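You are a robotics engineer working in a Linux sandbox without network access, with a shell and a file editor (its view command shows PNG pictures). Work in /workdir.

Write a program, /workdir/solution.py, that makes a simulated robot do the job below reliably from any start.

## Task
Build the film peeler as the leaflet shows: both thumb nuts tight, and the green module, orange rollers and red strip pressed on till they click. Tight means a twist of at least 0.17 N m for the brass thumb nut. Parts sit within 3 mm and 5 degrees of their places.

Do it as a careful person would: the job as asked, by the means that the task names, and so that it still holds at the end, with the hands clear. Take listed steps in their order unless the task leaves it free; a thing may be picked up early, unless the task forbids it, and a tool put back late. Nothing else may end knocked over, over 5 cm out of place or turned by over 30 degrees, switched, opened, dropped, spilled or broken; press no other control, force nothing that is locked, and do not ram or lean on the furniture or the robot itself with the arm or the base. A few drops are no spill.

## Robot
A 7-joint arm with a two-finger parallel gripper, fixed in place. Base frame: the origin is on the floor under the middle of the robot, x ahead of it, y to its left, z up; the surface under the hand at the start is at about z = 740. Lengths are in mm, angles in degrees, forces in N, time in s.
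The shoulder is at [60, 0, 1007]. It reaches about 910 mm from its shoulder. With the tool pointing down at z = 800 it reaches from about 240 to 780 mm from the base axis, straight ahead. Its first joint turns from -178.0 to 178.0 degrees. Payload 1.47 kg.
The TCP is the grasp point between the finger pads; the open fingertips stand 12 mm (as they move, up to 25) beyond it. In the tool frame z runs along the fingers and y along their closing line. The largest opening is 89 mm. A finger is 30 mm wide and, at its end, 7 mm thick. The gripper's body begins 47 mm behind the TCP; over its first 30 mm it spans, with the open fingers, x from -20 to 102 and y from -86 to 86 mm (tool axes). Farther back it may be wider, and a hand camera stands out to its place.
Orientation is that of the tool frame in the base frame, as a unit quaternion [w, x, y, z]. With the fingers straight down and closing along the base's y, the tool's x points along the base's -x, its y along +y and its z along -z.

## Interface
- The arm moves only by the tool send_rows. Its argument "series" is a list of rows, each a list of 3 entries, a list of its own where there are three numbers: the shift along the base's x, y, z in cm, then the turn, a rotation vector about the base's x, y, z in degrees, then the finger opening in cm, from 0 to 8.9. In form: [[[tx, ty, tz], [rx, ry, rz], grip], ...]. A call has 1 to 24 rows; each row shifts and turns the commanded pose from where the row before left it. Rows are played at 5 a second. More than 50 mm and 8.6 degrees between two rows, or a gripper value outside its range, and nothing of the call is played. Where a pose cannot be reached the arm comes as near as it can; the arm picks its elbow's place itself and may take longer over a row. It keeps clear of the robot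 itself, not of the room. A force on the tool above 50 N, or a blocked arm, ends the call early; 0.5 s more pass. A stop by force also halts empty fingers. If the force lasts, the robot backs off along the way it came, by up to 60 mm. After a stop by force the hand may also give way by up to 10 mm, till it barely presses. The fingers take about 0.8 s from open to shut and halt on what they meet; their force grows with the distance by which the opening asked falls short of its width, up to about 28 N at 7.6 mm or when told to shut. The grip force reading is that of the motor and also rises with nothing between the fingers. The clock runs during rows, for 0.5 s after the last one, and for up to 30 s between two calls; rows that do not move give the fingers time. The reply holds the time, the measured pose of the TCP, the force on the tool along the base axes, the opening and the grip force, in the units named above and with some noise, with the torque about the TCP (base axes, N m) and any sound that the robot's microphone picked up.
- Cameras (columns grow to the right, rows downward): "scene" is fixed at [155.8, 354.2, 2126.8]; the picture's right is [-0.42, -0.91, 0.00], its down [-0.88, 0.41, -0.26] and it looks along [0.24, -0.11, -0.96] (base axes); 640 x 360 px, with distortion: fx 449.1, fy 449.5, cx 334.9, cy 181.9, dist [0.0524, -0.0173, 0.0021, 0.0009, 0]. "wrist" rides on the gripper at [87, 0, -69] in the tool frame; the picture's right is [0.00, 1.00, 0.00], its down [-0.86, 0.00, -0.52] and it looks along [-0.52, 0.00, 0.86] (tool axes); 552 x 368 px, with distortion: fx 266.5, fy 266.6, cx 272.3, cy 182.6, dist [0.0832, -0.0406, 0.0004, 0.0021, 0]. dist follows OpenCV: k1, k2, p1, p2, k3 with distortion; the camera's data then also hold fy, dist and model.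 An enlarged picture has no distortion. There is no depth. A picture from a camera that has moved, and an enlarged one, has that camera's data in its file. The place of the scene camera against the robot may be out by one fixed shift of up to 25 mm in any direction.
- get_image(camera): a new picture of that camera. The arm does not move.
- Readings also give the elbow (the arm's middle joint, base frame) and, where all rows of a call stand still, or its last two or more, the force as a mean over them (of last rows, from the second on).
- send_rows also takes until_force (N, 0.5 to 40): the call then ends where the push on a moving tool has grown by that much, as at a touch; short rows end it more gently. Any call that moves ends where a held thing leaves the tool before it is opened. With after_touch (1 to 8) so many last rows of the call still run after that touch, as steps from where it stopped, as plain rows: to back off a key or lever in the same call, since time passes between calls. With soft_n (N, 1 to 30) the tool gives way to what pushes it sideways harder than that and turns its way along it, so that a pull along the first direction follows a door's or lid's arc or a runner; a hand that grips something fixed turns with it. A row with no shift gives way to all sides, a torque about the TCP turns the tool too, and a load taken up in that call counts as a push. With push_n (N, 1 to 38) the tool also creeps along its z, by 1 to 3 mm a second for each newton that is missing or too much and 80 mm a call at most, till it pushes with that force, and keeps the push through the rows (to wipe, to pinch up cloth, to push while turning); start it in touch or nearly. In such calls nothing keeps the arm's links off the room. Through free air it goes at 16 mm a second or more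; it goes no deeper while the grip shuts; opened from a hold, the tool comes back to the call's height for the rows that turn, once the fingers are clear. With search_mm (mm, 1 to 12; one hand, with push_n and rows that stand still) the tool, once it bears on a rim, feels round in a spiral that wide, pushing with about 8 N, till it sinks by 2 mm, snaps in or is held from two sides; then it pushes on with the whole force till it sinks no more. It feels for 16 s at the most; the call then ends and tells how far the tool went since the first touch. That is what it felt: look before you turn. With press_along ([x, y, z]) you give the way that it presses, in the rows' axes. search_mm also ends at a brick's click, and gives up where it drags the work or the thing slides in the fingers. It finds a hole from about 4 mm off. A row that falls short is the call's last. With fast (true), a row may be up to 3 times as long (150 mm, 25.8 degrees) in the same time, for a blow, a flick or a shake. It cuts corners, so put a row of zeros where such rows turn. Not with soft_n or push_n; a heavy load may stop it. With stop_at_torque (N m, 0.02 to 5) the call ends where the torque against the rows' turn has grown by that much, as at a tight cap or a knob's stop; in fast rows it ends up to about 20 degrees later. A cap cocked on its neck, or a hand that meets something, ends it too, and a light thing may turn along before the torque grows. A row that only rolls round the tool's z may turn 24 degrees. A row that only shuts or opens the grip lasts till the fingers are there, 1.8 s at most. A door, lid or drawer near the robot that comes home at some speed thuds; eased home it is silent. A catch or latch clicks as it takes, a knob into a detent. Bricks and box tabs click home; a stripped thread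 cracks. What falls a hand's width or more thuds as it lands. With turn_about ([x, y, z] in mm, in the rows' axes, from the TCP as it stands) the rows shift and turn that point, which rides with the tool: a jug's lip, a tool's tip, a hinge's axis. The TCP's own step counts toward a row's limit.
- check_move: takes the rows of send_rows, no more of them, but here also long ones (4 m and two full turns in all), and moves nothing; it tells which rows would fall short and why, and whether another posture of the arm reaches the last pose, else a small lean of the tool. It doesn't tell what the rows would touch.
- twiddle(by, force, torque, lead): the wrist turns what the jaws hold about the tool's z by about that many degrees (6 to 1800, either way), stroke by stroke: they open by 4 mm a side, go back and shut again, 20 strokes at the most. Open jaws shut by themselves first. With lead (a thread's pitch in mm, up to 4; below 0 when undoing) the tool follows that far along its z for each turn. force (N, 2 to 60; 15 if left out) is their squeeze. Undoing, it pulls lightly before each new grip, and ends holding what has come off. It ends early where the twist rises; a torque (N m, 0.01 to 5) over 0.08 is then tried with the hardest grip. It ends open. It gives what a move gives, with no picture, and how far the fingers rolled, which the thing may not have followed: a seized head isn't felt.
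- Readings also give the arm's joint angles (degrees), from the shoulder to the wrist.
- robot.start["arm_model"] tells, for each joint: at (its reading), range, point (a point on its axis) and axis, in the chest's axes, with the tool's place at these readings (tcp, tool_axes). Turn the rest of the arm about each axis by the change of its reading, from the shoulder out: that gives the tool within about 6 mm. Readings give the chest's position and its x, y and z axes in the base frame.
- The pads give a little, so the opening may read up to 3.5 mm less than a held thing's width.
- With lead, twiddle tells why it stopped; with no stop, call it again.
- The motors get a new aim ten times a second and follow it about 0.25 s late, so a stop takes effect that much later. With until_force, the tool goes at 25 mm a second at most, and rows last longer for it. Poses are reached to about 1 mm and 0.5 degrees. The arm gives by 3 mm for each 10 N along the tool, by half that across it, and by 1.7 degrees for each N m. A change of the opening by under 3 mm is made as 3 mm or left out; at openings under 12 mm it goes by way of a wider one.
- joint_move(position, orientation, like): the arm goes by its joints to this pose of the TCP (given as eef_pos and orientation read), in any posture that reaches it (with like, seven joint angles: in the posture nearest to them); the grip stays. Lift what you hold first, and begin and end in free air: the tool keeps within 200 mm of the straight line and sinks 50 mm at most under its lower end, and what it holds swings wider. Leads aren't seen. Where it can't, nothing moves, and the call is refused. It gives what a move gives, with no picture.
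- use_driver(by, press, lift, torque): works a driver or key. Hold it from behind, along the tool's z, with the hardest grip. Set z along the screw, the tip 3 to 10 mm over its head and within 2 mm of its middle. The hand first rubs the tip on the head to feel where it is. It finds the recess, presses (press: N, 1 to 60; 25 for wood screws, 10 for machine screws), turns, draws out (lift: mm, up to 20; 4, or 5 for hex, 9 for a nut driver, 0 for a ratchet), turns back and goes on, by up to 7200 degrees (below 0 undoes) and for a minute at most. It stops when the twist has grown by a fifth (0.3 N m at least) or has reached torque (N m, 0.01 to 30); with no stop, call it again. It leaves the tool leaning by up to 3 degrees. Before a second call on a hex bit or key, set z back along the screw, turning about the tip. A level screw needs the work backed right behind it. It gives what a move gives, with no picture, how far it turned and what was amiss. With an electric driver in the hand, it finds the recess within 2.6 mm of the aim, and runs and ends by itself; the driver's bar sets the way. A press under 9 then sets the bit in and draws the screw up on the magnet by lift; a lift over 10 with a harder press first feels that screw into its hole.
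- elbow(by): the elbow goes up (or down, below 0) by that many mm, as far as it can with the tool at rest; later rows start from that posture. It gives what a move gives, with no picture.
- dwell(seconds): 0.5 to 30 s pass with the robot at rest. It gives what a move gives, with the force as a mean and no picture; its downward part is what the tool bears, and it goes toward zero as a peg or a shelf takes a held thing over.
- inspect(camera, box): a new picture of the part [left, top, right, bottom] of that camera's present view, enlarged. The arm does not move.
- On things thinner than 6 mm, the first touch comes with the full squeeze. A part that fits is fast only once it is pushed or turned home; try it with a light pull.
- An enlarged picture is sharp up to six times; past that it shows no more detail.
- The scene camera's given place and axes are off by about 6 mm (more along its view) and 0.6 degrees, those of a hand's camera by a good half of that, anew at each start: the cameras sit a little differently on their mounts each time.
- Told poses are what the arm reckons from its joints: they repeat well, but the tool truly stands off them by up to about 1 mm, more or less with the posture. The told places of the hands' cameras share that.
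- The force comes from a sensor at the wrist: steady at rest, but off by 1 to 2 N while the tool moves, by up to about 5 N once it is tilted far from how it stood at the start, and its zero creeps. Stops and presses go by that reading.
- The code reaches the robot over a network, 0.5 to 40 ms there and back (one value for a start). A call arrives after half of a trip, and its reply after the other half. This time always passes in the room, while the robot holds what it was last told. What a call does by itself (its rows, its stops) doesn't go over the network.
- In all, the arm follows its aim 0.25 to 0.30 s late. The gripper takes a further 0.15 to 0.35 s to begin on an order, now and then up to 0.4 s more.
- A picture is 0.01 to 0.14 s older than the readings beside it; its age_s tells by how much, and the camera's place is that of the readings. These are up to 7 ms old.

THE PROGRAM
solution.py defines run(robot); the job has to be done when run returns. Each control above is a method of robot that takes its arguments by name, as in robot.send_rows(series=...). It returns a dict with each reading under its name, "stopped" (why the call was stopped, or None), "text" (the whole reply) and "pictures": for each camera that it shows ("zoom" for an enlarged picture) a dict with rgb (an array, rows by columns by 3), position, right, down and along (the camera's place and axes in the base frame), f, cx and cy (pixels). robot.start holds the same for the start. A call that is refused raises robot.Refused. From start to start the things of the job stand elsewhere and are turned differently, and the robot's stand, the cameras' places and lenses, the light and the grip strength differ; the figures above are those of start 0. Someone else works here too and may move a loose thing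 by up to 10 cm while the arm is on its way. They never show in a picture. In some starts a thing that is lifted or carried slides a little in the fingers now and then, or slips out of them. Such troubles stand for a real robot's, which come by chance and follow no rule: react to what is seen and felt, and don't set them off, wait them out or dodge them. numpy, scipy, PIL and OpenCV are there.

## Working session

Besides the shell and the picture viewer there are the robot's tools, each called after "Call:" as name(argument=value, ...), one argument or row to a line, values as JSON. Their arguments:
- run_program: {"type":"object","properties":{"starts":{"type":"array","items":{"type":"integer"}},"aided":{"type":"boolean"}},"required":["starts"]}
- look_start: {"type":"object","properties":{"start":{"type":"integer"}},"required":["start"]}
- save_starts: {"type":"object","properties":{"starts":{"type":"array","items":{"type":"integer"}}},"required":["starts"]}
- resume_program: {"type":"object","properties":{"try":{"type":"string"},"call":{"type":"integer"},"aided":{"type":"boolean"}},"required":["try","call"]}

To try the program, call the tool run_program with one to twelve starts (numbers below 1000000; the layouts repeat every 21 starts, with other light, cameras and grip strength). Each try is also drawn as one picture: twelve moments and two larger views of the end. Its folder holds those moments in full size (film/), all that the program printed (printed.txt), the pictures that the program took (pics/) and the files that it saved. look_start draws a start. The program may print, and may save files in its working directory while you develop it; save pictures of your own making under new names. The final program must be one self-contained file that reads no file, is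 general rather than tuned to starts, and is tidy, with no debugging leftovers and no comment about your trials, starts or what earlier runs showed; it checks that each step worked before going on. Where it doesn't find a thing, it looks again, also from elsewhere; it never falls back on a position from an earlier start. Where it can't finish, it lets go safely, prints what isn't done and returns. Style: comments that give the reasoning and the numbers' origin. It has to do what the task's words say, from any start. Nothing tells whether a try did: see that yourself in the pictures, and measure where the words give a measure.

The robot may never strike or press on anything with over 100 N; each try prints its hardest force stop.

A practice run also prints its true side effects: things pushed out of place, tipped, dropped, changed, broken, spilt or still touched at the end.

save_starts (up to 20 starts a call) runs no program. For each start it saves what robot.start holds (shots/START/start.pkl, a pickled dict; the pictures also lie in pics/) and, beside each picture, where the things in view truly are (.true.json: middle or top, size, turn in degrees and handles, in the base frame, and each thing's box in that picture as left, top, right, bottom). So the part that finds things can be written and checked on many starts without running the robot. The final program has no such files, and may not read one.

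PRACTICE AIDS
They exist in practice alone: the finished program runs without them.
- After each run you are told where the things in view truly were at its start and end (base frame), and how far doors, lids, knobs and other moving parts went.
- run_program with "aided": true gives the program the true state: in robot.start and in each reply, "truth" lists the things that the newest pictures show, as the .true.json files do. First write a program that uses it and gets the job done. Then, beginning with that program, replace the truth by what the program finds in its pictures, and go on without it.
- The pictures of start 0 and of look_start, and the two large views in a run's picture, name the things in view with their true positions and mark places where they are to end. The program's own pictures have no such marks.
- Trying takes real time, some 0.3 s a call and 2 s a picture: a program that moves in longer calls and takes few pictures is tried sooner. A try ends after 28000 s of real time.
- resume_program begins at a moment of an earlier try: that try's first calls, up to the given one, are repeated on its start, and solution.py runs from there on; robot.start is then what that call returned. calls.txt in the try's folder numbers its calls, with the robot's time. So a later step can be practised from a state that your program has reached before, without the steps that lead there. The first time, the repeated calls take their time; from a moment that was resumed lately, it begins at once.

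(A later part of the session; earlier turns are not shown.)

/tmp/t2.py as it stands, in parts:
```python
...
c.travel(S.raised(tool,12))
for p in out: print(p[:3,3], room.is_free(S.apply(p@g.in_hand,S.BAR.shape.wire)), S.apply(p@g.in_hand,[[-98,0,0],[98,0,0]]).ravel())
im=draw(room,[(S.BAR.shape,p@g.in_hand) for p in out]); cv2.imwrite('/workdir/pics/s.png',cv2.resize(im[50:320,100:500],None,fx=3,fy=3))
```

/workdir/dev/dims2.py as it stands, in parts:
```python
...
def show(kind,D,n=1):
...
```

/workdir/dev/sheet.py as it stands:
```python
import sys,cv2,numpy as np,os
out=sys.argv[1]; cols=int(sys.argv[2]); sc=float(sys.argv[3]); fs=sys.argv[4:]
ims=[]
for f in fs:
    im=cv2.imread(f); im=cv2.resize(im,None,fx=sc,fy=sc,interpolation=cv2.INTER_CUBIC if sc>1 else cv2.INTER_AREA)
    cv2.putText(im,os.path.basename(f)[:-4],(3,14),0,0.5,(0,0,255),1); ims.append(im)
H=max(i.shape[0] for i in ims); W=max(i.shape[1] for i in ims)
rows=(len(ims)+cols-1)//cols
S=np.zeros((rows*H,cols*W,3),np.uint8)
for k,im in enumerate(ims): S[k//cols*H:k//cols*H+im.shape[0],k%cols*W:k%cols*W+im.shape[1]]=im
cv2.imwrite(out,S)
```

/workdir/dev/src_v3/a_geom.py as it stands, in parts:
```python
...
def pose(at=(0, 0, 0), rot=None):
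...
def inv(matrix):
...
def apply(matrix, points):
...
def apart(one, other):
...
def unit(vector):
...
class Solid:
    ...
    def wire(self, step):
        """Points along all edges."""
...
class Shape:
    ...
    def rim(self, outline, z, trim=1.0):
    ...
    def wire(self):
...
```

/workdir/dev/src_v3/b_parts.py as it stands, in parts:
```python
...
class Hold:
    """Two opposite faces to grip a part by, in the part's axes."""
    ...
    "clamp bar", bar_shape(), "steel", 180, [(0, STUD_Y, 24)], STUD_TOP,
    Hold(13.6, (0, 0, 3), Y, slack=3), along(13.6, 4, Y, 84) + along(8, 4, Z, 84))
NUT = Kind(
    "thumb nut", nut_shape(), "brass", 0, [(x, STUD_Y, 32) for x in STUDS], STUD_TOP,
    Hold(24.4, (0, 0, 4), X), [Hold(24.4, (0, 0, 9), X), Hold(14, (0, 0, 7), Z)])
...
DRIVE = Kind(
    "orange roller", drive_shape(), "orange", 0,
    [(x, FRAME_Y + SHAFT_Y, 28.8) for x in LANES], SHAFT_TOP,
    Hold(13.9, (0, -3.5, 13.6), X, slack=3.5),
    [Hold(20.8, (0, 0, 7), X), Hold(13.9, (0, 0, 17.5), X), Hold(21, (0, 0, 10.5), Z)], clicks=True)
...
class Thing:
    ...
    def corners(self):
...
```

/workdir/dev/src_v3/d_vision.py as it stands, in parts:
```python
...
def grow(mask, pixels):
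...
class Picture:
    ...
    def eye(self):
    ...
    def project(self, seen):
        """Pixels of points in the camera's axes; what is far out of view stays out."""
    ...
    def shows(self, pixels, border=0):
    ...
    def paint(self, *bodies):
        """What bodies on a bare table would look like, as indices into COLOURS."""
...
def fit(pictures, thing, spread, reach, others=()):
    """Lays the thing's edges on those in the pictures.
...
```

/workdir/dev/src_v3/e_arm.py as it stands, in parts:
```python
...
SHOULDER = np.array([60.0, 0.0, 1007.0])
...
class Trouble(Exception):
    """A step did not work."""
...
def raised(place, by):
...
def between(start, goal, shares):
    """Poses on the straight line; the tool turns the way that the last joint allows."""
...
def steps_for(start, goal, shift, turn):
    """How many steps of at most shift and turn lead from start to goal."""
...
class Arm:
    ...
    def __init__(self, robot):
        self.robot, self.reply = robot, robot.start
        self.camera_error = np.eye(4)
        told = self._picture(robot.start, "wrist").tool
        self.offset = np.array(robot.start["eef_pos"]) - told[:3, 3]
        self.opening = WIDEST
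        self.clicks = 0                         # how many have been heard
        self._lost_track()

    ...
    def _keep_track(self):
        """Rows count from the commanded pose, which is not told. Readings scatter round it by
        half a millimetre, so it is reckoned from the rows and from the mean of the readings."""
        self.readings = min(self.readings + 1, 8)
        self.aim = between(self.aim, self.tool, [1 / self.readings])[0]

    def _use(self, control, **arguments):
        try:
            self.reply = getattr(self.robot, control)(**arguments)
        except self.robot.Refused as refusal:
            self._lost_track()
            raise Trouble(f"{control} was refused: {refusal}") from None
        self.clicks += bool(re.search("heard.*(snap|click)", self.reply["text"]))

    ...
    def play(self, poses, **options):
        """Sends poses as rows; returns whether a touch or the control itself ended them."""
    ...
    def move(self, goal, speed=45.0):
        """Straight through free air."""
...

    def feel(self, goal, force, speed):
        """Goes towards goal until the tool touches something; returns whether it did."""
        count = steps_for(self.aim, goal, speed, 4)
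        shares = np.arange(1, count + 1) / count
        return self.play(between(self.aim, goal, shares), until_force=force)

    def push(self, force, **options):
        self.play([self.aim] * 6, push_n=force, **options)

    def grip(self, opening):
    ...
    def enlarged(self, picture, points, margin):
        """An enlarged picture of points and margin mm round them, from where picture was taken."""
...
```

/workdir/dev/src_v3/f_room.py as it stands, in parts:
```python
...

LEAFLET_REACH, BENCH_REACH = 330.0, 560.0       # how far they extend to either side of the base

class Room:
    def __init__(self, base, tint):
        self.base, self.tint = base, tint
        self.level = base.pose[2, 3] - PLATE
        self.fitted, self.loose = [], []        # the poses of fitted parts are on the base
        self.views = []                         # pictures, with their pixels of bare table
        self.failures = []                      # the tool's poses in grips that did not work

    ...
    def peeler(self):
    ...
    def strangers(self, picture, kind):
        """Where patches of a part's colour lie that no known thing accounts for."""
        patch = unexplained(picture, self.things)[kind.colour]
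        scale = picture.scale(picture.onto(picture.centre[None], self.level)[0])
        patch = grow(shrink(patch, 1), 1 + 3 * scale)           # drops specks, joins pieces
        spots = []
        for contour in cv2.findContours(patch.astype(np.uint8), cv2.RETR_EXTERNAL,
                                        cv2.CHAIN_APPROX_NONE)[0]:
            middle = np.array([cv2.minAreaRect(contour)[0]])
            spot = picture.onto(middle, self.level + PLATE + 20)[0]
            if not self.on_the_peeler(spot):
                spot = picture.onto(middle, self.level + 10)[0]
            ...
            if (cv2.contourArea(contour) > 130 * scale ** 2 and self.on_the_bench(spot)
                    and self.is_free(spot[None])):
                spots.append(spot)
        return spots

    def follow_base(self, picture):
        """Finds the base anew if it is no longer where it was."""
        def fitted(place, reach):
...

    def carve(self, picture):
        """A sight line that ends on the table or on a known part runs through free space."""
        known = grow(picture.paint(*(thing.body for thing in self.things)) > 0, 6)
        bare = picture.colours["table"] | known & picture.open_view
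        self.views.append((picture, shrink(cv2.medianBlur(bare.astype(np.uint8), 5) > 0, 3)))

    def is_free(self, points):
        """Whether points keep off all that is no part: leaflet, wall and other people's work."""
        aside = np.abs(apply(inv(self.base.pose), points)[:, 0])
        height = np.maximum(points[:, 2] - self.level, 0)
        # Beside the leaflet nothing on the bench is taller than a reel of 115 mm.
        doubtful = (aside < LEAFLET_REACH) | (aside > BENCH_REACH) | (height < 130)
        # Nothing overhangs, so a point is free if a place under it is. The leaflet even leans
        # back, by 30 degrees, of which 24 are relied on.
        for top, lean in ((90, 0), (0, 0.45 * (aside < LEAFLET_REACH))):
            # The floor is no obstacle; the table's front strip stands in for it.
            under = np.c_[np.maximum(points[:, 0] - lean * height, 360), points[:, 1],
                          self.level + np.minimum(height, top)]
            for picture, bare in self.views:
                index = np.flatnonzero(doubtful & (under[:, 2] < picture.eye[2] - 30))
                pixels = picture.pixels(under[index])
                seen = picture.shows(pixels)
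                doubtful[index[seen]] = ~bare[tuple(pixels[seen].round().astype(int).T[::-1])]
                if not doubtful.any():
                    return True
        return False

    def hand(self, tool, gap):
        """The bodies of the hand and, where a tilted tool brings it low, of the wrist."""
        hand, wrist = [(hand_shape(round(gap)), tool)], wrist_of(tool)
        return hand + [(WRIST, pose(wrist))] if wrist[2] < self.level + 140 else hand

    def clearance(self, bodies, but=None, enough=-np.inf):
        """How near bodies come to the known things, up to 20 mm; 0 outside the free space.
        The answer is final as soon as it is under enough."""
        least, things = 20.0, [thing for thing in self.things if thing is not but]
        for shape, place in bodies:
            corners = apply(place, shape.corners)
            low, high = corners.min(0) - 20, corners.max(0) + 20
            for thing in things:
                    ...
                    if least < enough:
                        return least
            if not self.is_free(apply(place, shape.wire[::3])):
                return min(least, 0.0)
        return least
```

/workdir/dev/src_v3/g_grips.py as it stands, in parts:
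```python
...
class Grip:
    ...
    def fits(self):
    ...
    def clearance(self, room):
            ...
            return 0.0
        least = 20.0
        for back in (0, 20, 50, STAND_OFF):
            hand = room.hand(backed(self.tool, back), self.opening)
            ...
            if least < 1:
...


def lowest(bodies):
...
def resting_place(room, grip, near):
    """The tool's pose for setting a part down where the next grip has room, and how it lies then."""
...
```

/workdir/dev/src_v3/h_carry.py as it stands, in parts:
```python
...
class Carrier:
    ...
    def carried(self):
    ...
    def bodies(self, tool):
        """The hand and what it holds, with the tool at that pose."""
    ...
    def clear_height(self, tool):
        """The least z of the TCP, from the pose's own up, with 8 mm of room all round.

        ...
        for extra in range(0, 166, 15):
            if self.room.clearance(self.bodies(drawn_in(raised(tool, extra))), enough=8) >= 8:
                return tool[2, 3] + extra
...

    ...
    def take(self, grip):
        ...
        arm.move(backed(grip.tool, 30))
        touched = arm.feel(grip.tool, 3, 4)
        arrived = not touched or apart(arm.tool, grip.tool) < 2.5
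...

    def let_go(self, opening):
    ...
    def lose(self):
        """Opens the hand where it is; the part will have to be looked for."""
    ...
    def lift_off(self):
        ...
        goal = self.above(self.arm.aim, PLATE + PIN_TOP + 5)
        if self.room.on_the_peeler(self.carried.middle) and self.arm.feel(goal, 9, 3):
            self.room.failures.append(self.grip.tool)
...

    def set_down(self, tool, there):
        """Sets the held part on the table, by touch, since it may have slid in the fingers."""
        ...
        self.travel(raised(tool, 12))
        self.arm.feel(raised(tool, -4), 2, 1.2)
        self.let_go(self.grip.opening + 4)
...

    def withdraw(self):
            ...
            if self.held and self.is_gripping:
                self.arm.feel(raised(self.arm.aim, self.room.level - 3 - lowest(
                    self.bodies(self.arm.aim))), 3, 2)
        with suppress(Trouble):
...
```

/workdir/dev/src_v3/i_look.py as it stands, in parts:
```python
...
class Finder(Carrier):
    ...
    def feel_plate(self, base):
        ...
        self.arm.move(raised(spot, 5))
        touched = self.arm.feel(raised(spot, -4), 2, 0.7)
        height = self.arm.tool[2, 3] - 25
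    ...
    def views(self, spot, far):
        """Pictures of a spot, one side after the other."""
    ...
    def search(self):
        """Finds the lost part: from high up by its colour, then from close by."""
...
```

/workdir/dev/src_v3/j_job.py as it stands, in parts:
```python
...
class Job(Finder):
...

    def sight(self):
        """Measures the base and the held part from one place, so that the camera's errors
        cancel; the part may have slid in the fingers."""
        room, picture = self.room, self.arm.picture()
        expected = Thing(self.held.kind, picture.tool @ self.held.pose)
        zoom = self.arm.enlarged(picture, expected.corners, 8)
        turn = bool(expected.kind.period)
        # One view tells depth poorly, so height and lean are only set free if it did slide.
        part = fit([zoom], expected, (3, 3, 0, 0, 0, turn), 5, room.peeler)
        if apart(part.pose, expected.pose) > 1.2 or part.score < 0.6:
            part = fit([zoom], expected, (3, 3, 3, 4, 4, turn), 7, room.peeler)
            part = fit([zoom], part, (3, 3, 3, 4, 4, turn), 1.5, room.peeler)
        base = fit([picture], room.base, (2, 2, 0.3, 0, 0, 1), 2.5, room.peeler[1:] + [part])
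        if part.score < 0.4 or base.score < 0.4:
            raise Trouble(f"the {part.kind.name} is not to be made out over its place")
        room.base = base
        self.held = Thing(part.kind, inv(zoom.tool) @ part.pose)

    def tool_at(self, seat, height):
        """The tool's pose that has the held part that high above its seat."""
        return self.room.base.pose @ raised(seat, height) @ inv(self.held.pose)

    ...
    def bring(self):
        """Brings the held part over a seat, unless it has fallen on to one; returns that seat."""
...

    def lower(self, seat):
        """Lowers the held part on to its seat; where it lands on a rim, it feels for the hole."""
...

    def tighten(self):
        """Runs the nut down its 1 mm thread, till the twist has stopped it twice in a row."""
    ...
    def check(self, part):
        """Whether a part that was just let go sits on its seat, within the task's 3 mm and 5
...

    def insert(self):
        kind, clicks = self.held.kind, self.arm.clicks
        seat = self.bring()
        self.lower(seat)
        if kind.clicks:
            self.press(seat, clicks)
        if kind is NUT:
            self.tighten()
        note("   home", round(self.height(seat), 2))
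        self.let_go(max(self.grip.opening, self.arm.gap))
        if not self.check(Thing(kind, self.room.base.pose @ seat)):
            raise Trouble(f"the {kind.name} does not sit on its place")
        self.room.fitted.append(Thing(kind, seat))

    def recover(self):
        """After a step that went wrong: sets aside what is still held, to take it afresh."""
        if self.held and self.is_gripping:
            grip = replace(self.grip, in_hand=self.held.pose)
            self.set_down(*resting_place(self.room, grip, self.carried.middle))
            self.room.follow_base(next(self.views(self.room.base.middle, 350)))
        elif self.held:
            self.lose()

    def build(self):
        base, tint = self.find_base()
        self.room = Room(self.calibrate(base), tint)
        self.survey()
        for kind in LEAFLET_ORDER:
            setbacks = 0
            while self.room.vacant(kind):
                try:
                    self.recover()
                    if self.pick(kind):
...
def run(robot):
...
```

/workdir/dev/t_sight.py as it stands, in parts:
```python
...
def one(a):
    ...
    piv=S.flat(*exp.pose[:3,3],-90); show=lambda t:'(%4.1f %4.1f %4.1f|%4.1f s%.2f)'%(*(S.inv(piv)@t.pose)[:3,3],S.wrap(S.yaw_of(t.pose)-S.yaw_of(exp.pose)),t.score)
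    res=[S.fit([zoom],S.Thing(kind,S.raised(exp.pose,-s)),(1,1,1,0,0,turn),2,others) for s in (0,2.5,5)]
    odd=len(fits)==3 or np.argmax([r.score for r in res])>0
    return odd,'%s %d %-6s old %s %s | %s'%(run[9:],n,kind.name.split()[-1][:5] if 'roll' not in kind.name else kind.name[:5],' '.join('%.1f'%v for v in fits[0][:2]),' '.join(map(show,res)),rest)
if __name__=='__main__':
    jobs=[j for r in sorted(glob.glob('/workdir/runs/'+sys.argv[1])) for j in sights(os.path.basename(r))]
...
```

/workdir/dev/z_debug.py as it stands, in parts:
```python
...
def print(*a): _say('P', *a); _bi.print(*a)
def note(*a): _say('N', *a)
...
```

```bash
cd /workdir; python3 - <<'E'
s=open('/workdir/dev/t_sight.py').read()
a=s.index("    res=[S.fit"); b=s.index("if __name__")
s=s[:a]+'''    res=[S.fit([zoom],S.Thing(kind,S.raised(exp.pose,-s)),(*kind.hold.axis[:2],1,0,0,turn),1.5,others) for s in (0,2,4)]
    best=max(zip(res,(0,2,4)),key=lambda r:r[0].score-0.015*r[1])[0]; dz=(best.pose-exp.pose)[2,3]
    odd=abs(dz)>1.5 or best.score<0.6 or (len(fits)==3 and kind in (S.BAR,S.STRIP))
    return odd,'%s %d %-6s old %s %s | %s'%(run[9:],n,kind.name.split()[-1][:5] if 'roll' not in kind.name else kind.name[:5],' '.join('%.1f'%v for v in fits[0][:2]),show(best)+' '+' '.join('%.2f'%r.score for r in res),rest)
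'''+s[b:]
open('/workdir/dev/t_sight.py','w').write(s)
E
time python3 dev/t_sight.py '014*'; python3 dev/sheet.py pics/s.png 2 1 runs/014_start15/fit_0159_bar.jpg runs/014_start15/fit_0166_bar.jpg runs/014_start19/fit_0181_bar.jpg runs/014_start19/fit_0188_bar.jpg
```

```text
224
13 158 bar    old 0.1 0.0 ( 0.0 -0.1 -3.1| 0.0 s0.79) 0.75 0.79 0.79 | l1.9 h1.9
14 194 bar    old -0.1 -0.9 ( 0.0 -0.8 -3.2| 0.6 s0.75) 0.59 0.75 0.73 | l16.86 s0.97 h0.97
15 159 bar    old -1.0 0.0 ( 0.0  0.2 -0.3|-0.1 s0.72) 0.72 0.72 0.66 | l27.05 s9.17 s8.47
15 166 bar    old -8.2 0.2 (-0.0  0.1 -0.9|-0.6 s0.60) 0.60 0.61 0.47 | l23.9 s13.59 s6.55
15 173 bar    old 4.1 0.2 (-0.1  0.9 -4.7| 0.6 s0.70) 0.51 0.53 0.70 | l0.2 h0.2
17 180 bar    old -1.9 -0.3 ( 0.0 -0.0 -0.9| 0.1 s0.82) 0.82 0.82 0.84 | l20.48 s6.8 s5.79
17 219 bar    old -0.6 -0.3 ( 0.0 -0.0 -3.5|-0.1 s0.81) 0.69 0.81 0.77 | l1.15 h1.15 l5.5
18 157 bar    old 0.6 0.5 (-0.0  0.4 -2.7|-0.1 s0.66) 0.58 0.66 0.66 | l2.62 h2.62 l10.5
19 181 bar    old 0.2 0.5 (-0.0 -0.5  0.2|-0.5 s0.55) 0.55 0.56 0.36 | l19.98 s15.87 s15.74
19 188 bar    old 2.3 -0.2 ( 0.0  0.4 -4.6|-0.0 s0.68) 0.68 0.69 0.69 | l21.56 s11.77 s10.91
19 195 bar    old 12.6 -0.2 (-0.0  0.4 -4.8|-0.2 s0.64) 0.60 0.64 0.66 | l14.18 s7.36 s7.35
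6 229 bar    old -2.3 0.2 (-0.0  0.1 -1.7|-0.1 s0.82) 0.82 0.81 0.79 | l18.08 s0.2 h0.2
12 66 frame  old 0.2 -0.3 ( 0.3 -0.0 -0.1|-0.5 s0.57) 0.57 0.57 0.16 | l-0.18 h-0.18 l0.17
16 88 frame  old -0.0 -0.1 ( 0.4  0.0 -0.7|-0.0 s0.44) 0.44 0.44 0.19 | l-0.61 h-0.61 l0.29
18 65 frame  old 0.4 -0.7 ( 0.5 -0.0 -0.0|-0.5 s0.47) 0.47 0.47 0.16 | l-0.5 h-0.5 l9.8
19 76 frame  old 0.3 -0.2 ( 0.5 -0.0 -0.3|-0.4 s0.59) 0.59 0.59 0.20 | l-0.13 h-0.13 l10.27
6 97 frame  old -1.9 1.5 ( 0.2  0.0 -3.1|-0.1 s0.55) 0.27 0.55 0.56 | l28.01 s-0.98 h-0.98
13 349 orang  old 0.1 -0.2 ( 0.1  0.0  0.2| 0.0 s0.53) 0.50 0.53 0.32 | l3.29 s-0.74 h-0.74
18 264 pinch  old 0.6 -0.3 ( 0.7 -0.0  0.3| 0.0 s0.60) 0.60 0.25 0.35 | l-0.29 h-0.29 l3.02
1 145 servo  old 1.2 3.3 ( 1.0 -0.0 -4.0| 0.5 s0.67) 0.33 0.67 0.67 | l9.63 s-0.96 h-0.96
18 113 servo  old 0.6 -0.2 ( 0.5  0.0  0.3| 0.8 s0.54) 0.54 0.55 0.53 | l-0.1 h-0.1
1 422 strip  old 1.8 0.6 ( 0.0  0.6  0.2|-0.8 s0.81) 0.81 0.81 0.80 | l0.56 h-1.05
12 395 strip  old -4.0 -0.0 ( 0.0  0.0 -0.8|-0.2 s0.71) 0.71 0.71 0.71 | l8.24 s6.95 s5.96
12 402 strip  old 3.1 0.1 ( 0.0  0.2 -1.1|-0.2 s0.67) 0.67 0.67 0.72 | l2.4 h-1.9
15 389 strip  old -3.2 0.1 ( 0.0  0.3 -1.1|-0.3 s0.79) 0.79 0.79 0.74 | l7.26 s-0.86 h-0.86
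16 393 strip  old -0.9 0.7 (-0.0 -0.6 -1.5| 0.1 s0.64) 0.64 0.64 0.64 | l5.39 s-0.12 h-0.12
18 347 strip  old -0.9 0.4 ( 0.0  0.3 -0.8| 0.2 s0.62) 0.62 0.64 0.64 | l4.15 s-0.46 h-1.86
19 454 strip  old -1.4 0.6 ( 0.0 -0.5 -1.2|-0.2 s0.76) 0.76 0.78 0.78 | l3.67 s-0.03 h-1.43
6 452 strip  old -4.9 0.4 ( 0.0  0.1 -4.1|-0.2 s0.86) 0.86 0.86 0.87 | l8.09 s-0.92 h-0.92
real	0m10.474s
user	0m19.441s
sys	0m0.570s
```

View /workdir/pics/s.png

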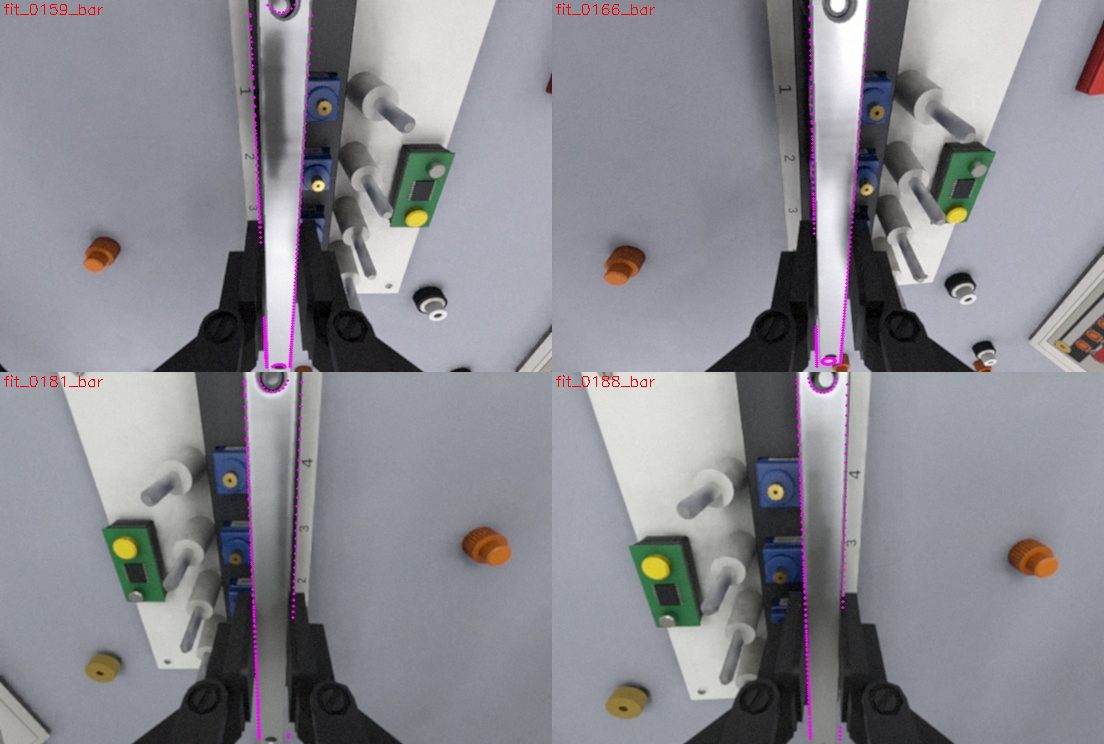

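```bash
cd /workdir; sed -i 's/(\*kind.hold.axis\[:2\],1,0,0,turn),1.5/(*(0.25+0.75*kind.hold.axis[:2]),1,0,0,turn),1.5/' dev/t_sight.py; python3 dev/t_sight.py '014*'
```

```text
224
14 194 bar    old -0.1 -0.9 ( 0.0 -0.8 -3.2| 0.6 s0.76) 0.66 0.76 0.73 | l16.86 s0.97 h0.97
15 159 bar    old -1.0 0.0 ( 0.2  0.2 -0.3|-0.2 s0.74) 0.74 0.72 0.69 | l27.05 s9.17 s8.47
15 166 bar    old -8.2 0.2 (-0.1  0.1 -0.9|-0.6 s0.62) 0.62 0.63 0.46 | l23.9 s13.59 s6.55
15 173 bar    old 4.1 0.2 (-0.1  0.9 -4.6| 0.6 s0.70) 0.50 0.54 0.70 | l0.2 h0.2
17 180 bar    old -1.9 -0.3 ( 0.0 -0.0 -0.9| 0.0 s0.81) 0.81 0.81 0.85 | l20.48 s6.8 s5.79
17 219 bar    old -0.6 -0.3 (-0.0 -0.0 -3.5|-0.1 s0.80) 0.77 0.80 0.77 | l1.15 h1.15 l5.5
19 181 bar    old 0.2 0.5 (-0.2 -0.5  0.2|-0.4 s0.55) 0.55 0.54 0.40 | l19.98 s15.87 s15.74
19 188 bar    old 2.3 -0.2 ( 0.1  0.4 -4.7|-0.0 s0.69) 0.69 0.69 0.71 | l21.56 s11.77 s10.91
19 195 bar    old 12.6 -0.2 (-0.2  0.4 -2.9|-0.2 s0.62) 0.62 0.62 0.65 | l14.18 s7.36 s7.35
6 229 bar    old -2.3 0.2 (-0.1  0.1 -1.7|-0.0 s0.83) 0.83 0.82 0.79 | l18.08 s0.2 h0.2
18 65 frame  old 0.4 -0.7 ( 0.5 -0.6 -0.4|-0.3 s0.55) 0.55 0.55 0.14 | l-0.5 h-0.5 l9.8
6 97 frame  old -1.9 1.5 ( 0.2 -0.7 -3.5| 0.2 s0.82) 0.58 0.82 0.83 | l28.01 s-0.98 h-0.98
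13 349 orang  old 0.1 -0.2 ( 0.1  0.0  0.2| 0.0 s0.53) 0.53 0.52 0.33 | l3.29 s-0.74 h-0.74
1 145 servo  old 1.2 3.3 ( 1.0  0.1 -3.9| 0.6 s0.67) 0.35 0.67 0.68 | l9.63 s-0.96 h-0.96
18 113 servo  old 0.6 -0.2 ( 0.5 -0.1  0.1| 0.9 s0.55) 0.55 0.56 0.53 | l-0.1 h-0.1
1 422 strip  old 1.8 0.6 (-0.2  0.6  0.2|-0.8 s0.86) 0.86 0.85 0.81 | l0.56 h-1.05
12 395 strip  old -4.0 -0.0 (-0.1  0.0 -0.7|-0.2 s0.71) 0.71 0.71 0.71 | l8.24 s6.95 s5.96
12 402 strip  old 3.1 0.1 (-0.1  0.2 -1.1|-0.2 s0.67) 0.67 0.68 0.71 | l2.4 h-1.9
15 389 strip  old -3.2 0.1 ( 0.6  0.3 -1.3|-0.3 s0.78) 0.78 0.79 0.73 | l7.26 s-0.86 h-0.86
18 347 strip  old -0.9 0.4 (-0.1  0.3 -0.8| 0.2 s0.61) 0.61 0.62 0.64 | l4.15 s-0.46 h-1.86
19 454 strip  old -1.4 0.6 ( 0.1 -0.5 -1.1|-0.2 s0.78) 0.78 0.78 0.80 | l3.67 s-0.03 h-1.43
6 452 strip  old -4.9 0.4 ( 0.4  0.1 -3.1|-0.2 s0.85) 0.85 0.83 0.86 | l8.09 s-0.92 h-0.92
```

```bash
cd /workdir; cat runs/01[1-4]*/log.txt | grep -o "heard[^']*" | sort | uniq -c | sort -rn | head; python3 - <<'E'
def sub(f,a,b,n=1):
    s=open('src/'+f).read(); assert s.count(a)==n,(f,a,s.count(a)); open('src/'+f,'w').write(s.replace(a,b))
# ---- arm
sub('e_arm.py','''        self.clicks = 0                         # how many have been heard
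''','''        self.clicked = False                    # whether a click was heard since this was cleared
''')
sub('e_arm.py','''        self.clicks += bool(re.search("heard.*(snap|click)", self.reply["text"]))''',
'''        self.clicked |= bool(re.search("heard.*(snap|click)", self.reply["text"]))''')
sub('e_arm.py','''        half a millimetre, so it is reckoned from the rows and from the mean of the readings."""
        self.readings = min(self.readings + 1, 8)
''','''        half a millimetre, so it is reckoned from the rows and from the mean of the readings;
        after a miss of three times that, the mean starts afresh."""
        self.readings = min(self.readings + 1, 8) if apart(self.aim, self.tool) < 1.5 else 1
''')
sub('e_arm.py','''    def feel(self, goal, force, speed):
        """Goes towards goal until the tool touches something; returns whether it did."""
        count = steps_for(self.aim, goal, speed, 4)
        shares = np.arange(1, count + 1) / count
        return self.play(between(self.aim, goal, shares), until_force=force)

    def push(self, force, **options):
        self.play([self.aim] * 6, push_n=force, **options)
''','''    def advance(self, goal, force, speed):
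        """Goes towards goal until the push has grown by force; returns whether it did."""
        count = steps_for(self.aim, goal, speed, 4)
        shares = np.arange(1, count + 1) / count
        return self.play(between(self.aim, goal, shares), until_force=force)

    def feel(self, goal, speed):
        """Goes towards goal; returns whether it touched something on the way. The force is off
        by 2 N in motion, so a light touch only counts if a firmer one ends at the same place."""
        onward = pose(8 * unit((goal - self.aim)[:3, 3]))
        for _ in range(4):
            if not self.advance(goal, 3, speed):
                return False
            touch = self.tool
            if self.advance(onward @ self.aim, 5, 1) and apart(self.tool, touch) < 1.2:
                break
        return True

    def spiral(self, force, radius):
        """Feels round for a hole, and pushes with force if it finds one."""
        if not self.play([self.aim] * 6, push_n=force, search_mm=radius):
            # Only a stop brings the commanded pose back to where the loaded tool truly is.
            self.advance(raised(self.aim, -12), 1.5, 1)

    def press(self):
        """Pushes down, no harder than it takes for a click; push fits need 6 to 30 N."""
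        # A load bends the arm outwards by 0.4 of what it bends it upwards, so it aims inwards.
        way = unit(-Z - 0.4 * unit((self.aim[:3, 3] - SHOULDER) * [1, 1, 0]))
        for force in (12, 20, 30, 36):
            if not self.clicked:
                # A millimetre per newton is more than the arm gives, so the force ends the move.
                # It is made in one call, as each call counts the force from its own start.
                self.advance(pose((3 + force) * way) @ self.aim, force, (3 + force) / 23.5)
''')
# ---- room
sub('f_room.py','LEAFLET_REACH, BENCH_REACH = 330.0, 560.0       # how far they extend to either side of the base',
'''LEAFLET_REACH, BENCH_REACH = 345.0, 560.0       # how far they extend to either side of the base
LEAFLET_FRONT = 130.0                           # it stands farther than this behind the base''')
sub('f_room.py','''        self.views = []                         # pictures, with their pixels of bare table''',
'''        self.views = []                         # pictures, with maps of where the table is bare''')
sub('f_room.py','and self.is_free(spot[None])):','and self.leeway(spot[None], 1) > 0):')
s=open('src/f_room.py').read()
a=s.index('    def carve('); b=s.index('    def hand(')
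s=s[:a]+'''    def carve(self, picture):
        """A sight line that ends on the table or on a known part runs through free space."""
        known = grow(picture.paint(*(thing.body for thing in self.things)) > 0, 6)
        bare = picture.colours["table"] | known & picture.open_view
        bare = np.pad(cv2.medianBlur(bare.astype(np.uint8), 5)[1:-1, 1:-1], 1)
        # For each pixel, how far the nearest that is not bare lies, less 2 for the blur.
        self.views.append((picture, cv2.distanceTransform(bare, cv2.DIST_L2, 3) - 2))

    def leeway(self, points, limit):
        """How far points keep off all that is no part (leaflet, wall and other people's work),
        as far as that is under limit."""
        aside, behind, _ = apply(inv(self.base.pose), points).T
        height = np.maximum(points[:, 2] - self.level, 0)
        by_leaflet = (np.abs(aside) < LEAFLET_REACH) & (behind > LEAFLET_FRONT)
        # Elsewhere on the bench nothing is taller than a reel of 115 mm.
        leeway = np.where(by_leaflet | (np.abs(aside) > BENCH_REACH) | (height < 130), 0.0, limit)
        # Nothing overhangs, so a point is free if a place under it is. The leaflet leans back by
        # 30 degrees, of which 24 are relied on; as one can see under it, only its foot counts.
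        # The floor is no obstacle; the table's front strip stands in for it.
        x = np.maximum(points[:, 0] - 0.45 * by_leaflet * height, 360)
        for rise in (np.minimum(height, 90) * ~by_leaflet, 0 * height):
            under = np.c_[x, points[:, 1], self.level + rise]
            for picture, bare in self.views:
                index = np.flatnonzero((leeway < limit) & (under[:, 2] < picture.eye[2] - 30))
                seen = apply(inv(picture.camera), under[index])
                pixels = picture.project(seen)
                shown = picture.shows(pixels)
                room = bare[tuple(pixels[shown].round().astype(int).T[::-1])]
                np.maximum.at(leeway, index[shown], room * seen[shown, 2] / picture.focus[0])
                if leeway.min() >= limit:
                    return limit
        return leeway.min()

'''+s[b:]
open('src/f_room.py','w').write(s)
sub('f_room.py','''        """How near bodies come to the known things, up to 20 mm; 0 outside the free space.
        The answer is final as soon as it is under enough."""
        least, things = 20.0, [thing for thing in self.things if thing is not but]''',
'''        """How near bodies come to anything, up to 15 mm. The answer is final as soon as it is
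        under enough."""
        least, things = 15.0, [thing for thing in self.things if thing is not but]''')
sub('f_room.py','corners.min(0) - 20, corners.max(0) + 20','corners.min(0) - 15, corners.max(0) + 15')
sub('f_room.py','''            if not self.is_free(apply(place, shape.wire[::3])):
                return min(least, 0.0)
        return least''','''            least = self.leeway(np.vstack([corners, apply(place, shape.wire[::3])]), least)
            if least < enough:
                break
        return least''')
sub('g_grips.py','''        least = 20.0
        for back''','''        least = np.inf
        for back''')
# ---- carry
sub('h_carry.py','with 8 mm of room all round','with 10 mm of room all round')
sub('h_carry.py','enough=8) >= 8:','enough=10) >= 10:')
sub('h_carry.py','arm.feel(grip.tool, 3, 4)','arm.feel(grip.tool, 4)')
sub('h_carry.py','self.arm.feel(goal, 9, 3)','self.arm.advance(goal, 9, 3)')
sub('h_carry.py','self.arm.feel(raised(tool, -4), 2, 1.2)','self.arm.feel(raised(tool, -6), 1.2)')
sub('h_carry.py','''                self.arm.feel(raised(self.arm.aim, self.room.level - 3 - lowest(
                    self.bodies(self.arm.aim))), 3, 2)''','''                height = lowest(self.bodies(self.arm.aim)) - self.room.level
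                self.arm.feel(raised(self.arm.aim, -height - 6), 2)''')
sub('i_look.py','self.arm.feel(raised(spot, -4), 2, 0.7)','self.arm.feel(raised(spot, -6), 0.7)')
sub('b_parts.py','Hold(13.6, (0, 0, 3), Y, slack=3)','Hold(13.6, (0, 0, 1.5), Y, slack=3)')
# ---- job
s=open('src/j_job.py').read()
a=s.index('    def sight('); b=s.index('    def tool_at(')
s=s[:a]+'''    def sight(self):
        """Measures the base and the held part from one place, so that the camera's errors cancel.

        One view hardly tells a shift along the pads from one in height. Parts slide downwards, so
        the place along the pads is kept as it was taken, and heights 2 mm apart are tried.
        """
        room, kind, picture = self.room, self.held.kind, self.arm.picture()
        expected = Thing(kind, picture.tool @ self.held.pose)
        zoom = self.arm.enlarged(picture, expected.corners, 8)
        spread = (*(0.25 + 0.75 * kind.hold.axis[:2]), 1, 0, 0, bool(kind.period))
        fits = {slide: fit([zoom], Thing(kind, raised(expected.pose, -slide)), spread, 1.5,
                           room.peeler) for slide in (0, 2, 4)}
        part = fits[max(fits, key=lambda slide: fits[slide].score - 0.015 * slide)]
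        base = fit([picture], room.base, (2, 2, 0.3, 0, 0, 1), 2.5, room.peeler[1:] + [part])
        note("   sight", (inv(expected.pose) @ part.pose)[:3, 3], round(part.score, 2), (inv(room.base.pose) @ base.pose)[:3, 3], round(base.score, 2))
        if part.score < 0.35 or base.score < 0.4:
            raise Trouble(f"the {kind.name} is not to be made out over its place")
        room.base = base
        self.held = Thing(kind, inv(zoom.tool) @ part.pose)

'''+s[b:]
a=s.index('    def lower('); b=s.index('    def tighten(')
s=s[:a]+'''    def is_down(self, seat):
        """A loose fit drops all the way and a click fit to within 2 mm; a nut meets its thread
        5.5 mm up. Each limit lies between that and the height of the rim."""
        kind = self.held.kind
        if not self.is_gripping:
            raise Trouble(f"the {kind.name} is no longer in the fingers")
        note("   at", round(self.height(seat), 2))
        if kind.clicks:
            return self.arm.clicked or self.height(seat) <= 2.5
        return self.height(seat) <= (8.5 if kind is NUT else 6)

    def lower(self, seat):
        """Lowers the held part on to its seat; where it lands on a rim, it feels for the hole."""
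        arm, kind = self.arm, self.held.kind
        mouth = kind.mouth - seat[2, 3]
        for _ in range(3):
            if self.height(seat) > mouth:
                self.sight()
                if kind is DRIVE:       # it has under 1 mm of room beside the pinch roller's tyre
                    arm.move(self.tool_at(pose(-2 * Y) @ seat, mouth + 3), 10)
                arm.move(self.tool_at(seat, mouth + 3), 10)
            for force in (3, 8):        # the first touch is often a mere brush
                arm.advance(self.tool_at(seat, -15), force, 1.3)
                if self.is_down(seat):
                    return
            for radius in (2, 3):
                arm.spiral(30 if kind.clicks else 8, radius)
                if self.is_down(seat):
                    return
            arm.advance(raised(arm.aim, mouth + 10 - self.height(seat)), 9, 3)
        raise Trouble(f"the {kind.name} does not go down on to its place")

    def press_on_top(self):
        """A part that slid in the fingers before it clicked is pressed with the shut fingers."""
        arm, above = self.arm, self.arm.aim
        arm.grip(0)
        if arm.feel(raised(above, -50), 3):
            arm.press()
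        arm.move(above, 20)
        arm.grip(self.grip.opening)

'''+s[b:]
a=s.index('    def insert('); b=s.index('    def build(')
s=s[:a]+'''    def insert(self):
        arm, kind = self.arm, self.held.kind
        arm.clicked = False
        seat = self.bring()
        self.lower(seat)
        if kind.clicks:
            arm.press()
        if kind is NUT:
            self.tighten()
        note("   home", round(self.height(seat), 2))
        self.let_go(max(self.grip.opening, arm.gap))
        if kind.clicks and not arm.clicked:
            self.press_on_top()
        # Only its own seat makes a part click, so that needs no further look.
        if not (kind.clicks and arm.clicked):
            if not self.check(Thing(kind, self.room.base.pose @ seat)):
                raise Trouble(f"the {kind.name} does not sit on its place")
            if kind.clicks:
                print(f"The {kind.name} is pressed on to its place, but no click was heard.")
        self.room.fitted.append(Thing(kind, seat))

    def recover(self):
        """After a step that went wrong: sets aside what is still held, to take it afresh."""
        if self.held and self.is_gripping:
            grip = replace(self.grip, in_hand=self.held.pose)
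            self.set_down(*resting_place(self.room, grip, self.carried.middle))
            for picture in itertools.islice(self.views(self.room.base.middle, 350), 1):
                self.room.follow_base(picture)
        elif self.held:
            self.lose()

'''+s[b:]
open('src/j_job.py','w').write(s)
E
grep -n 'is_free\|\.feel(\|\.push(\|clicks' src/*.py dev/z_debug.py dev/mock.py | cut -c1-150
```

```text
     86 heard: snap
src/b_parts.py:142:    clicks: bool = False
src/b_parts.py:153:    Hold(49.6, (0, 0, 4), X), [Hold(49.6, (0, 0, 9), X), Hold(24.3, (0, 0, 11), Y)], clicks=True)
src/b_parts.py:180:    [Hold(20.8, (0, 0, 7), X), Hold(13.9, (0, 0, 17.5), X), Hold(21, (0, 0, 10.5), Z)], clicks=True)
src/b_parts.py:183:    Hold(13.9, (0, 0, 2.5), Y, slack=3.5), along(13.9, 5, Y, 60) + along(10, 5, Z, 60), clicks=True)
src/f_room.py:80:        for seat in self.vacant(kind) if not kind.clicks and kind is not NUT else ():
src/h_carry.py:89:        touched = arm.feel(grip.tool, 4)
src/h_carry.py:128:        self.arm.feel(raised(tool, -6), 1.2)
src/h_carry.py:140:                self.arm.feel(raised(self.arm.aim, -height - 6), 2)
src/i_look.py:74:        touched = self.arm.feel(raised(spot, -6), 0.7)
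src/j_job.py:129:        if kind.clicks:
src/j_job.py:148:                arm.spiral(30 if kind.clicks else 8, radius)
src/j_job.py:158:        if arm.feel(raised(above, -50), 3):
src/j_job.py:198:        if kind.clicks:
src/j_job.py:204:        if kind.clicks and not arm.clicked:
src/j_job.py:207:        if not (kind.clicks and arm.clicked):
src/j_job.py:210:            if kind.clicks:
dev/mock.py:61:                        s.T[2,3]+=under; t.pose=s.T@s.held[1]; return s.rep('touch','heard: snap' if z and t.kind.clicks and o['until_f
```

```bash
cd /workdir; cat dev/tp.sh; cat dev/t_plan.py; sed -i 's/seen\[seen\]=bare\[\(.*\)\]; ok|=seen/seen[seen]=bare[\1]>0; ok|=seen/' dev/st.py; sed -i 's/room.is_free(S.apply(p@g.in_hand,S.BAR.shape.wire))/round(room.leeway(S.apply(p@g.in_hand,S.BAR.shape.wire),30.),1)/' /tmp/t2.py; time python3 /tmp/t2.py | tail -32
```

```text
cd /workdir; export OMP_NUM_THREADS=1; python3 dev/t_plan.py $1 > /tmp/a.txt 2>&1 & python3 dev/t_plan.py $2 > /tmp/b.txt 2>&1; wait; cat /tmp/a.txt /tmp/b.txt
import sys,time; sys.path.insert(0,'/workdir/dev')
from off import *
def gr(g): return g and 'w%g at%s op%d tilt%.0f roll%.0f bend%.0f str%.0f end%d left%d cost%.1f'%(g.hold.width,g.hold.at[0],g.opening,180-S.lean_of(g.tool),S.roll_of(g.tool),S.bend_of(g.tool),S.stretch_of(g.tool),g.ending,g.turns_left,g.cost)
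if __name__=='__main__':
  for a in sys.argv[1:]:
    r=Run(a if '_' in a else f'013_start{a}'); room=r.room(False); n={k.name:sum(t.kind is k for t in room.loose) for k in S.LEAFLET_ORDER}
    print('==',a,'base',room.base.pose[:2,3],[(k.name,n[k.name]) for k in S.LEAFLET_ORDER if n[k.name]!=len(k.seats)])
    for kind in S.LEAFLET_ORDER:
        ts=[t for t in room.loose if t.kind is kind]
        for t in sorted(ts,key=lambda t:S.apart(t.pose,room.base.pose)):
            t0=time.time(); g=S.plan_grip(room,t)
            if not g or not g.fits:
                try: rp=g and S.resting_place(room,g,t.middle)
                except S.Trouble: rp=None
                print('  ',th(t),'r%.0f'%S.norm(t.middle[:2]-[60,0]),gr(g) or 'NONE <<<<',rp and '-> (%.0f,%.0f) roll%.0f'%(*rp[1].middle[:2],S.roll_of(rp[0])),'%.0fs'%(time.time()-t0),flush=True)
            room.forget(t)
  ch [734.6 480.8 767.7] 787.8631818099295
  ch [732.1 478.6 767.7] 787.8631818099295
  ch [724.8 472.2 767.7] 787.8631818099295
  ch [713.2 462.1 767.7] 787.8631818099295
  ch [698.3 449.2 767.7] 892.8631818099295
  ch [681.2 434.6 767.7] 877.8631818099295
  ch [663.3 419.5 767.7] 817.8631818099295
  ch [646.  405.1 767.7] 787.8631818099295
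  ch [630.9 392.5 767.7] 787.8631818099295
  ch [619.  382.8 767.7] 787.8631818099295
  ch [611.5 376.7 767.7] 787.8631818099295
  ch [608.9 374.6 767.7] 787.8631818099295
[734.6 480.8 772.5] 30.0 [872.  468.2 745.1 676.9 486.1 745.1]
[734.6 480.8 785.9] 30.0 [872.  468.2 758.5 676.9 486.1 758.5]
[734.6 480.8 805.3] 30.0 [872.  468.2 777.9 676.9 486.1 777.9]
[734.6 480.8 826.8] 30.0 [872.  468.2 799.4 676.9 486.1 799.4]
[734.6 480.8 846.2] 30.0 [872.  468.2 818.8 676.9 486.1 818.8]
[734.6 480.8 859.6] 30.0 [872.  468.2 832.2 676.9 486.1 832.2]
[734.6 480.8 864.4] 30.0 [872.  468.2 837.  676.9 486.1 837. ]
[732.1 478.6 867.8] 30.0 [869.4 464.3 840.3 674.4 484.6 840.3]
[724.8 472.2 877.5] 30.0 [861.5 453.1 850.1 667.3 480.2 850.1]
[713.2 462.1 892.9] 29.4 [848.7 435.6 865.4 656.3 473.2 865.4]
[698.3 449.2 892.9] 11.6 [831.5 413.3 865.4 642.3 464.3 865.4]
[681.2 434.6 892.9] 23.5 [811.1 388.1 865.4 626.6 454.1 865.4]
[663.3 419.5 877.9] 30.0 [788.9 362.3 850.4 610.5 443.5 850.4]
[646.  405.1 855.4] 30.0 [766.7 338.  827.9 595.4 433.3 827.9]
[630.9 392.5 835.7] 30.0 [746.5 317.1 808.2 582.3 424.2 808.2]
[619.  382.8 820.4] 30.0 [730.3 301.2 792.9 572.2 417.1 792.9]
[611.5 376.7 810.6] 30.0 [719.8 291.2 783.2 565.9 412.6 783.2]
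[608.9 374.6 807.3] 30.0 [716.2 287.9 779.9 563.8 411.  779.9]
[608.9 374.6 793.6] 30.0 [716.2 287.9 766.1 563.8 411.  766.1]
[608.9 374.6 779.9] 30.0 [716.2 287.9 752.4 563.8 411.  752.4]
real	0m2.842s
user	0m4.019s
sys	0m0.254s
```

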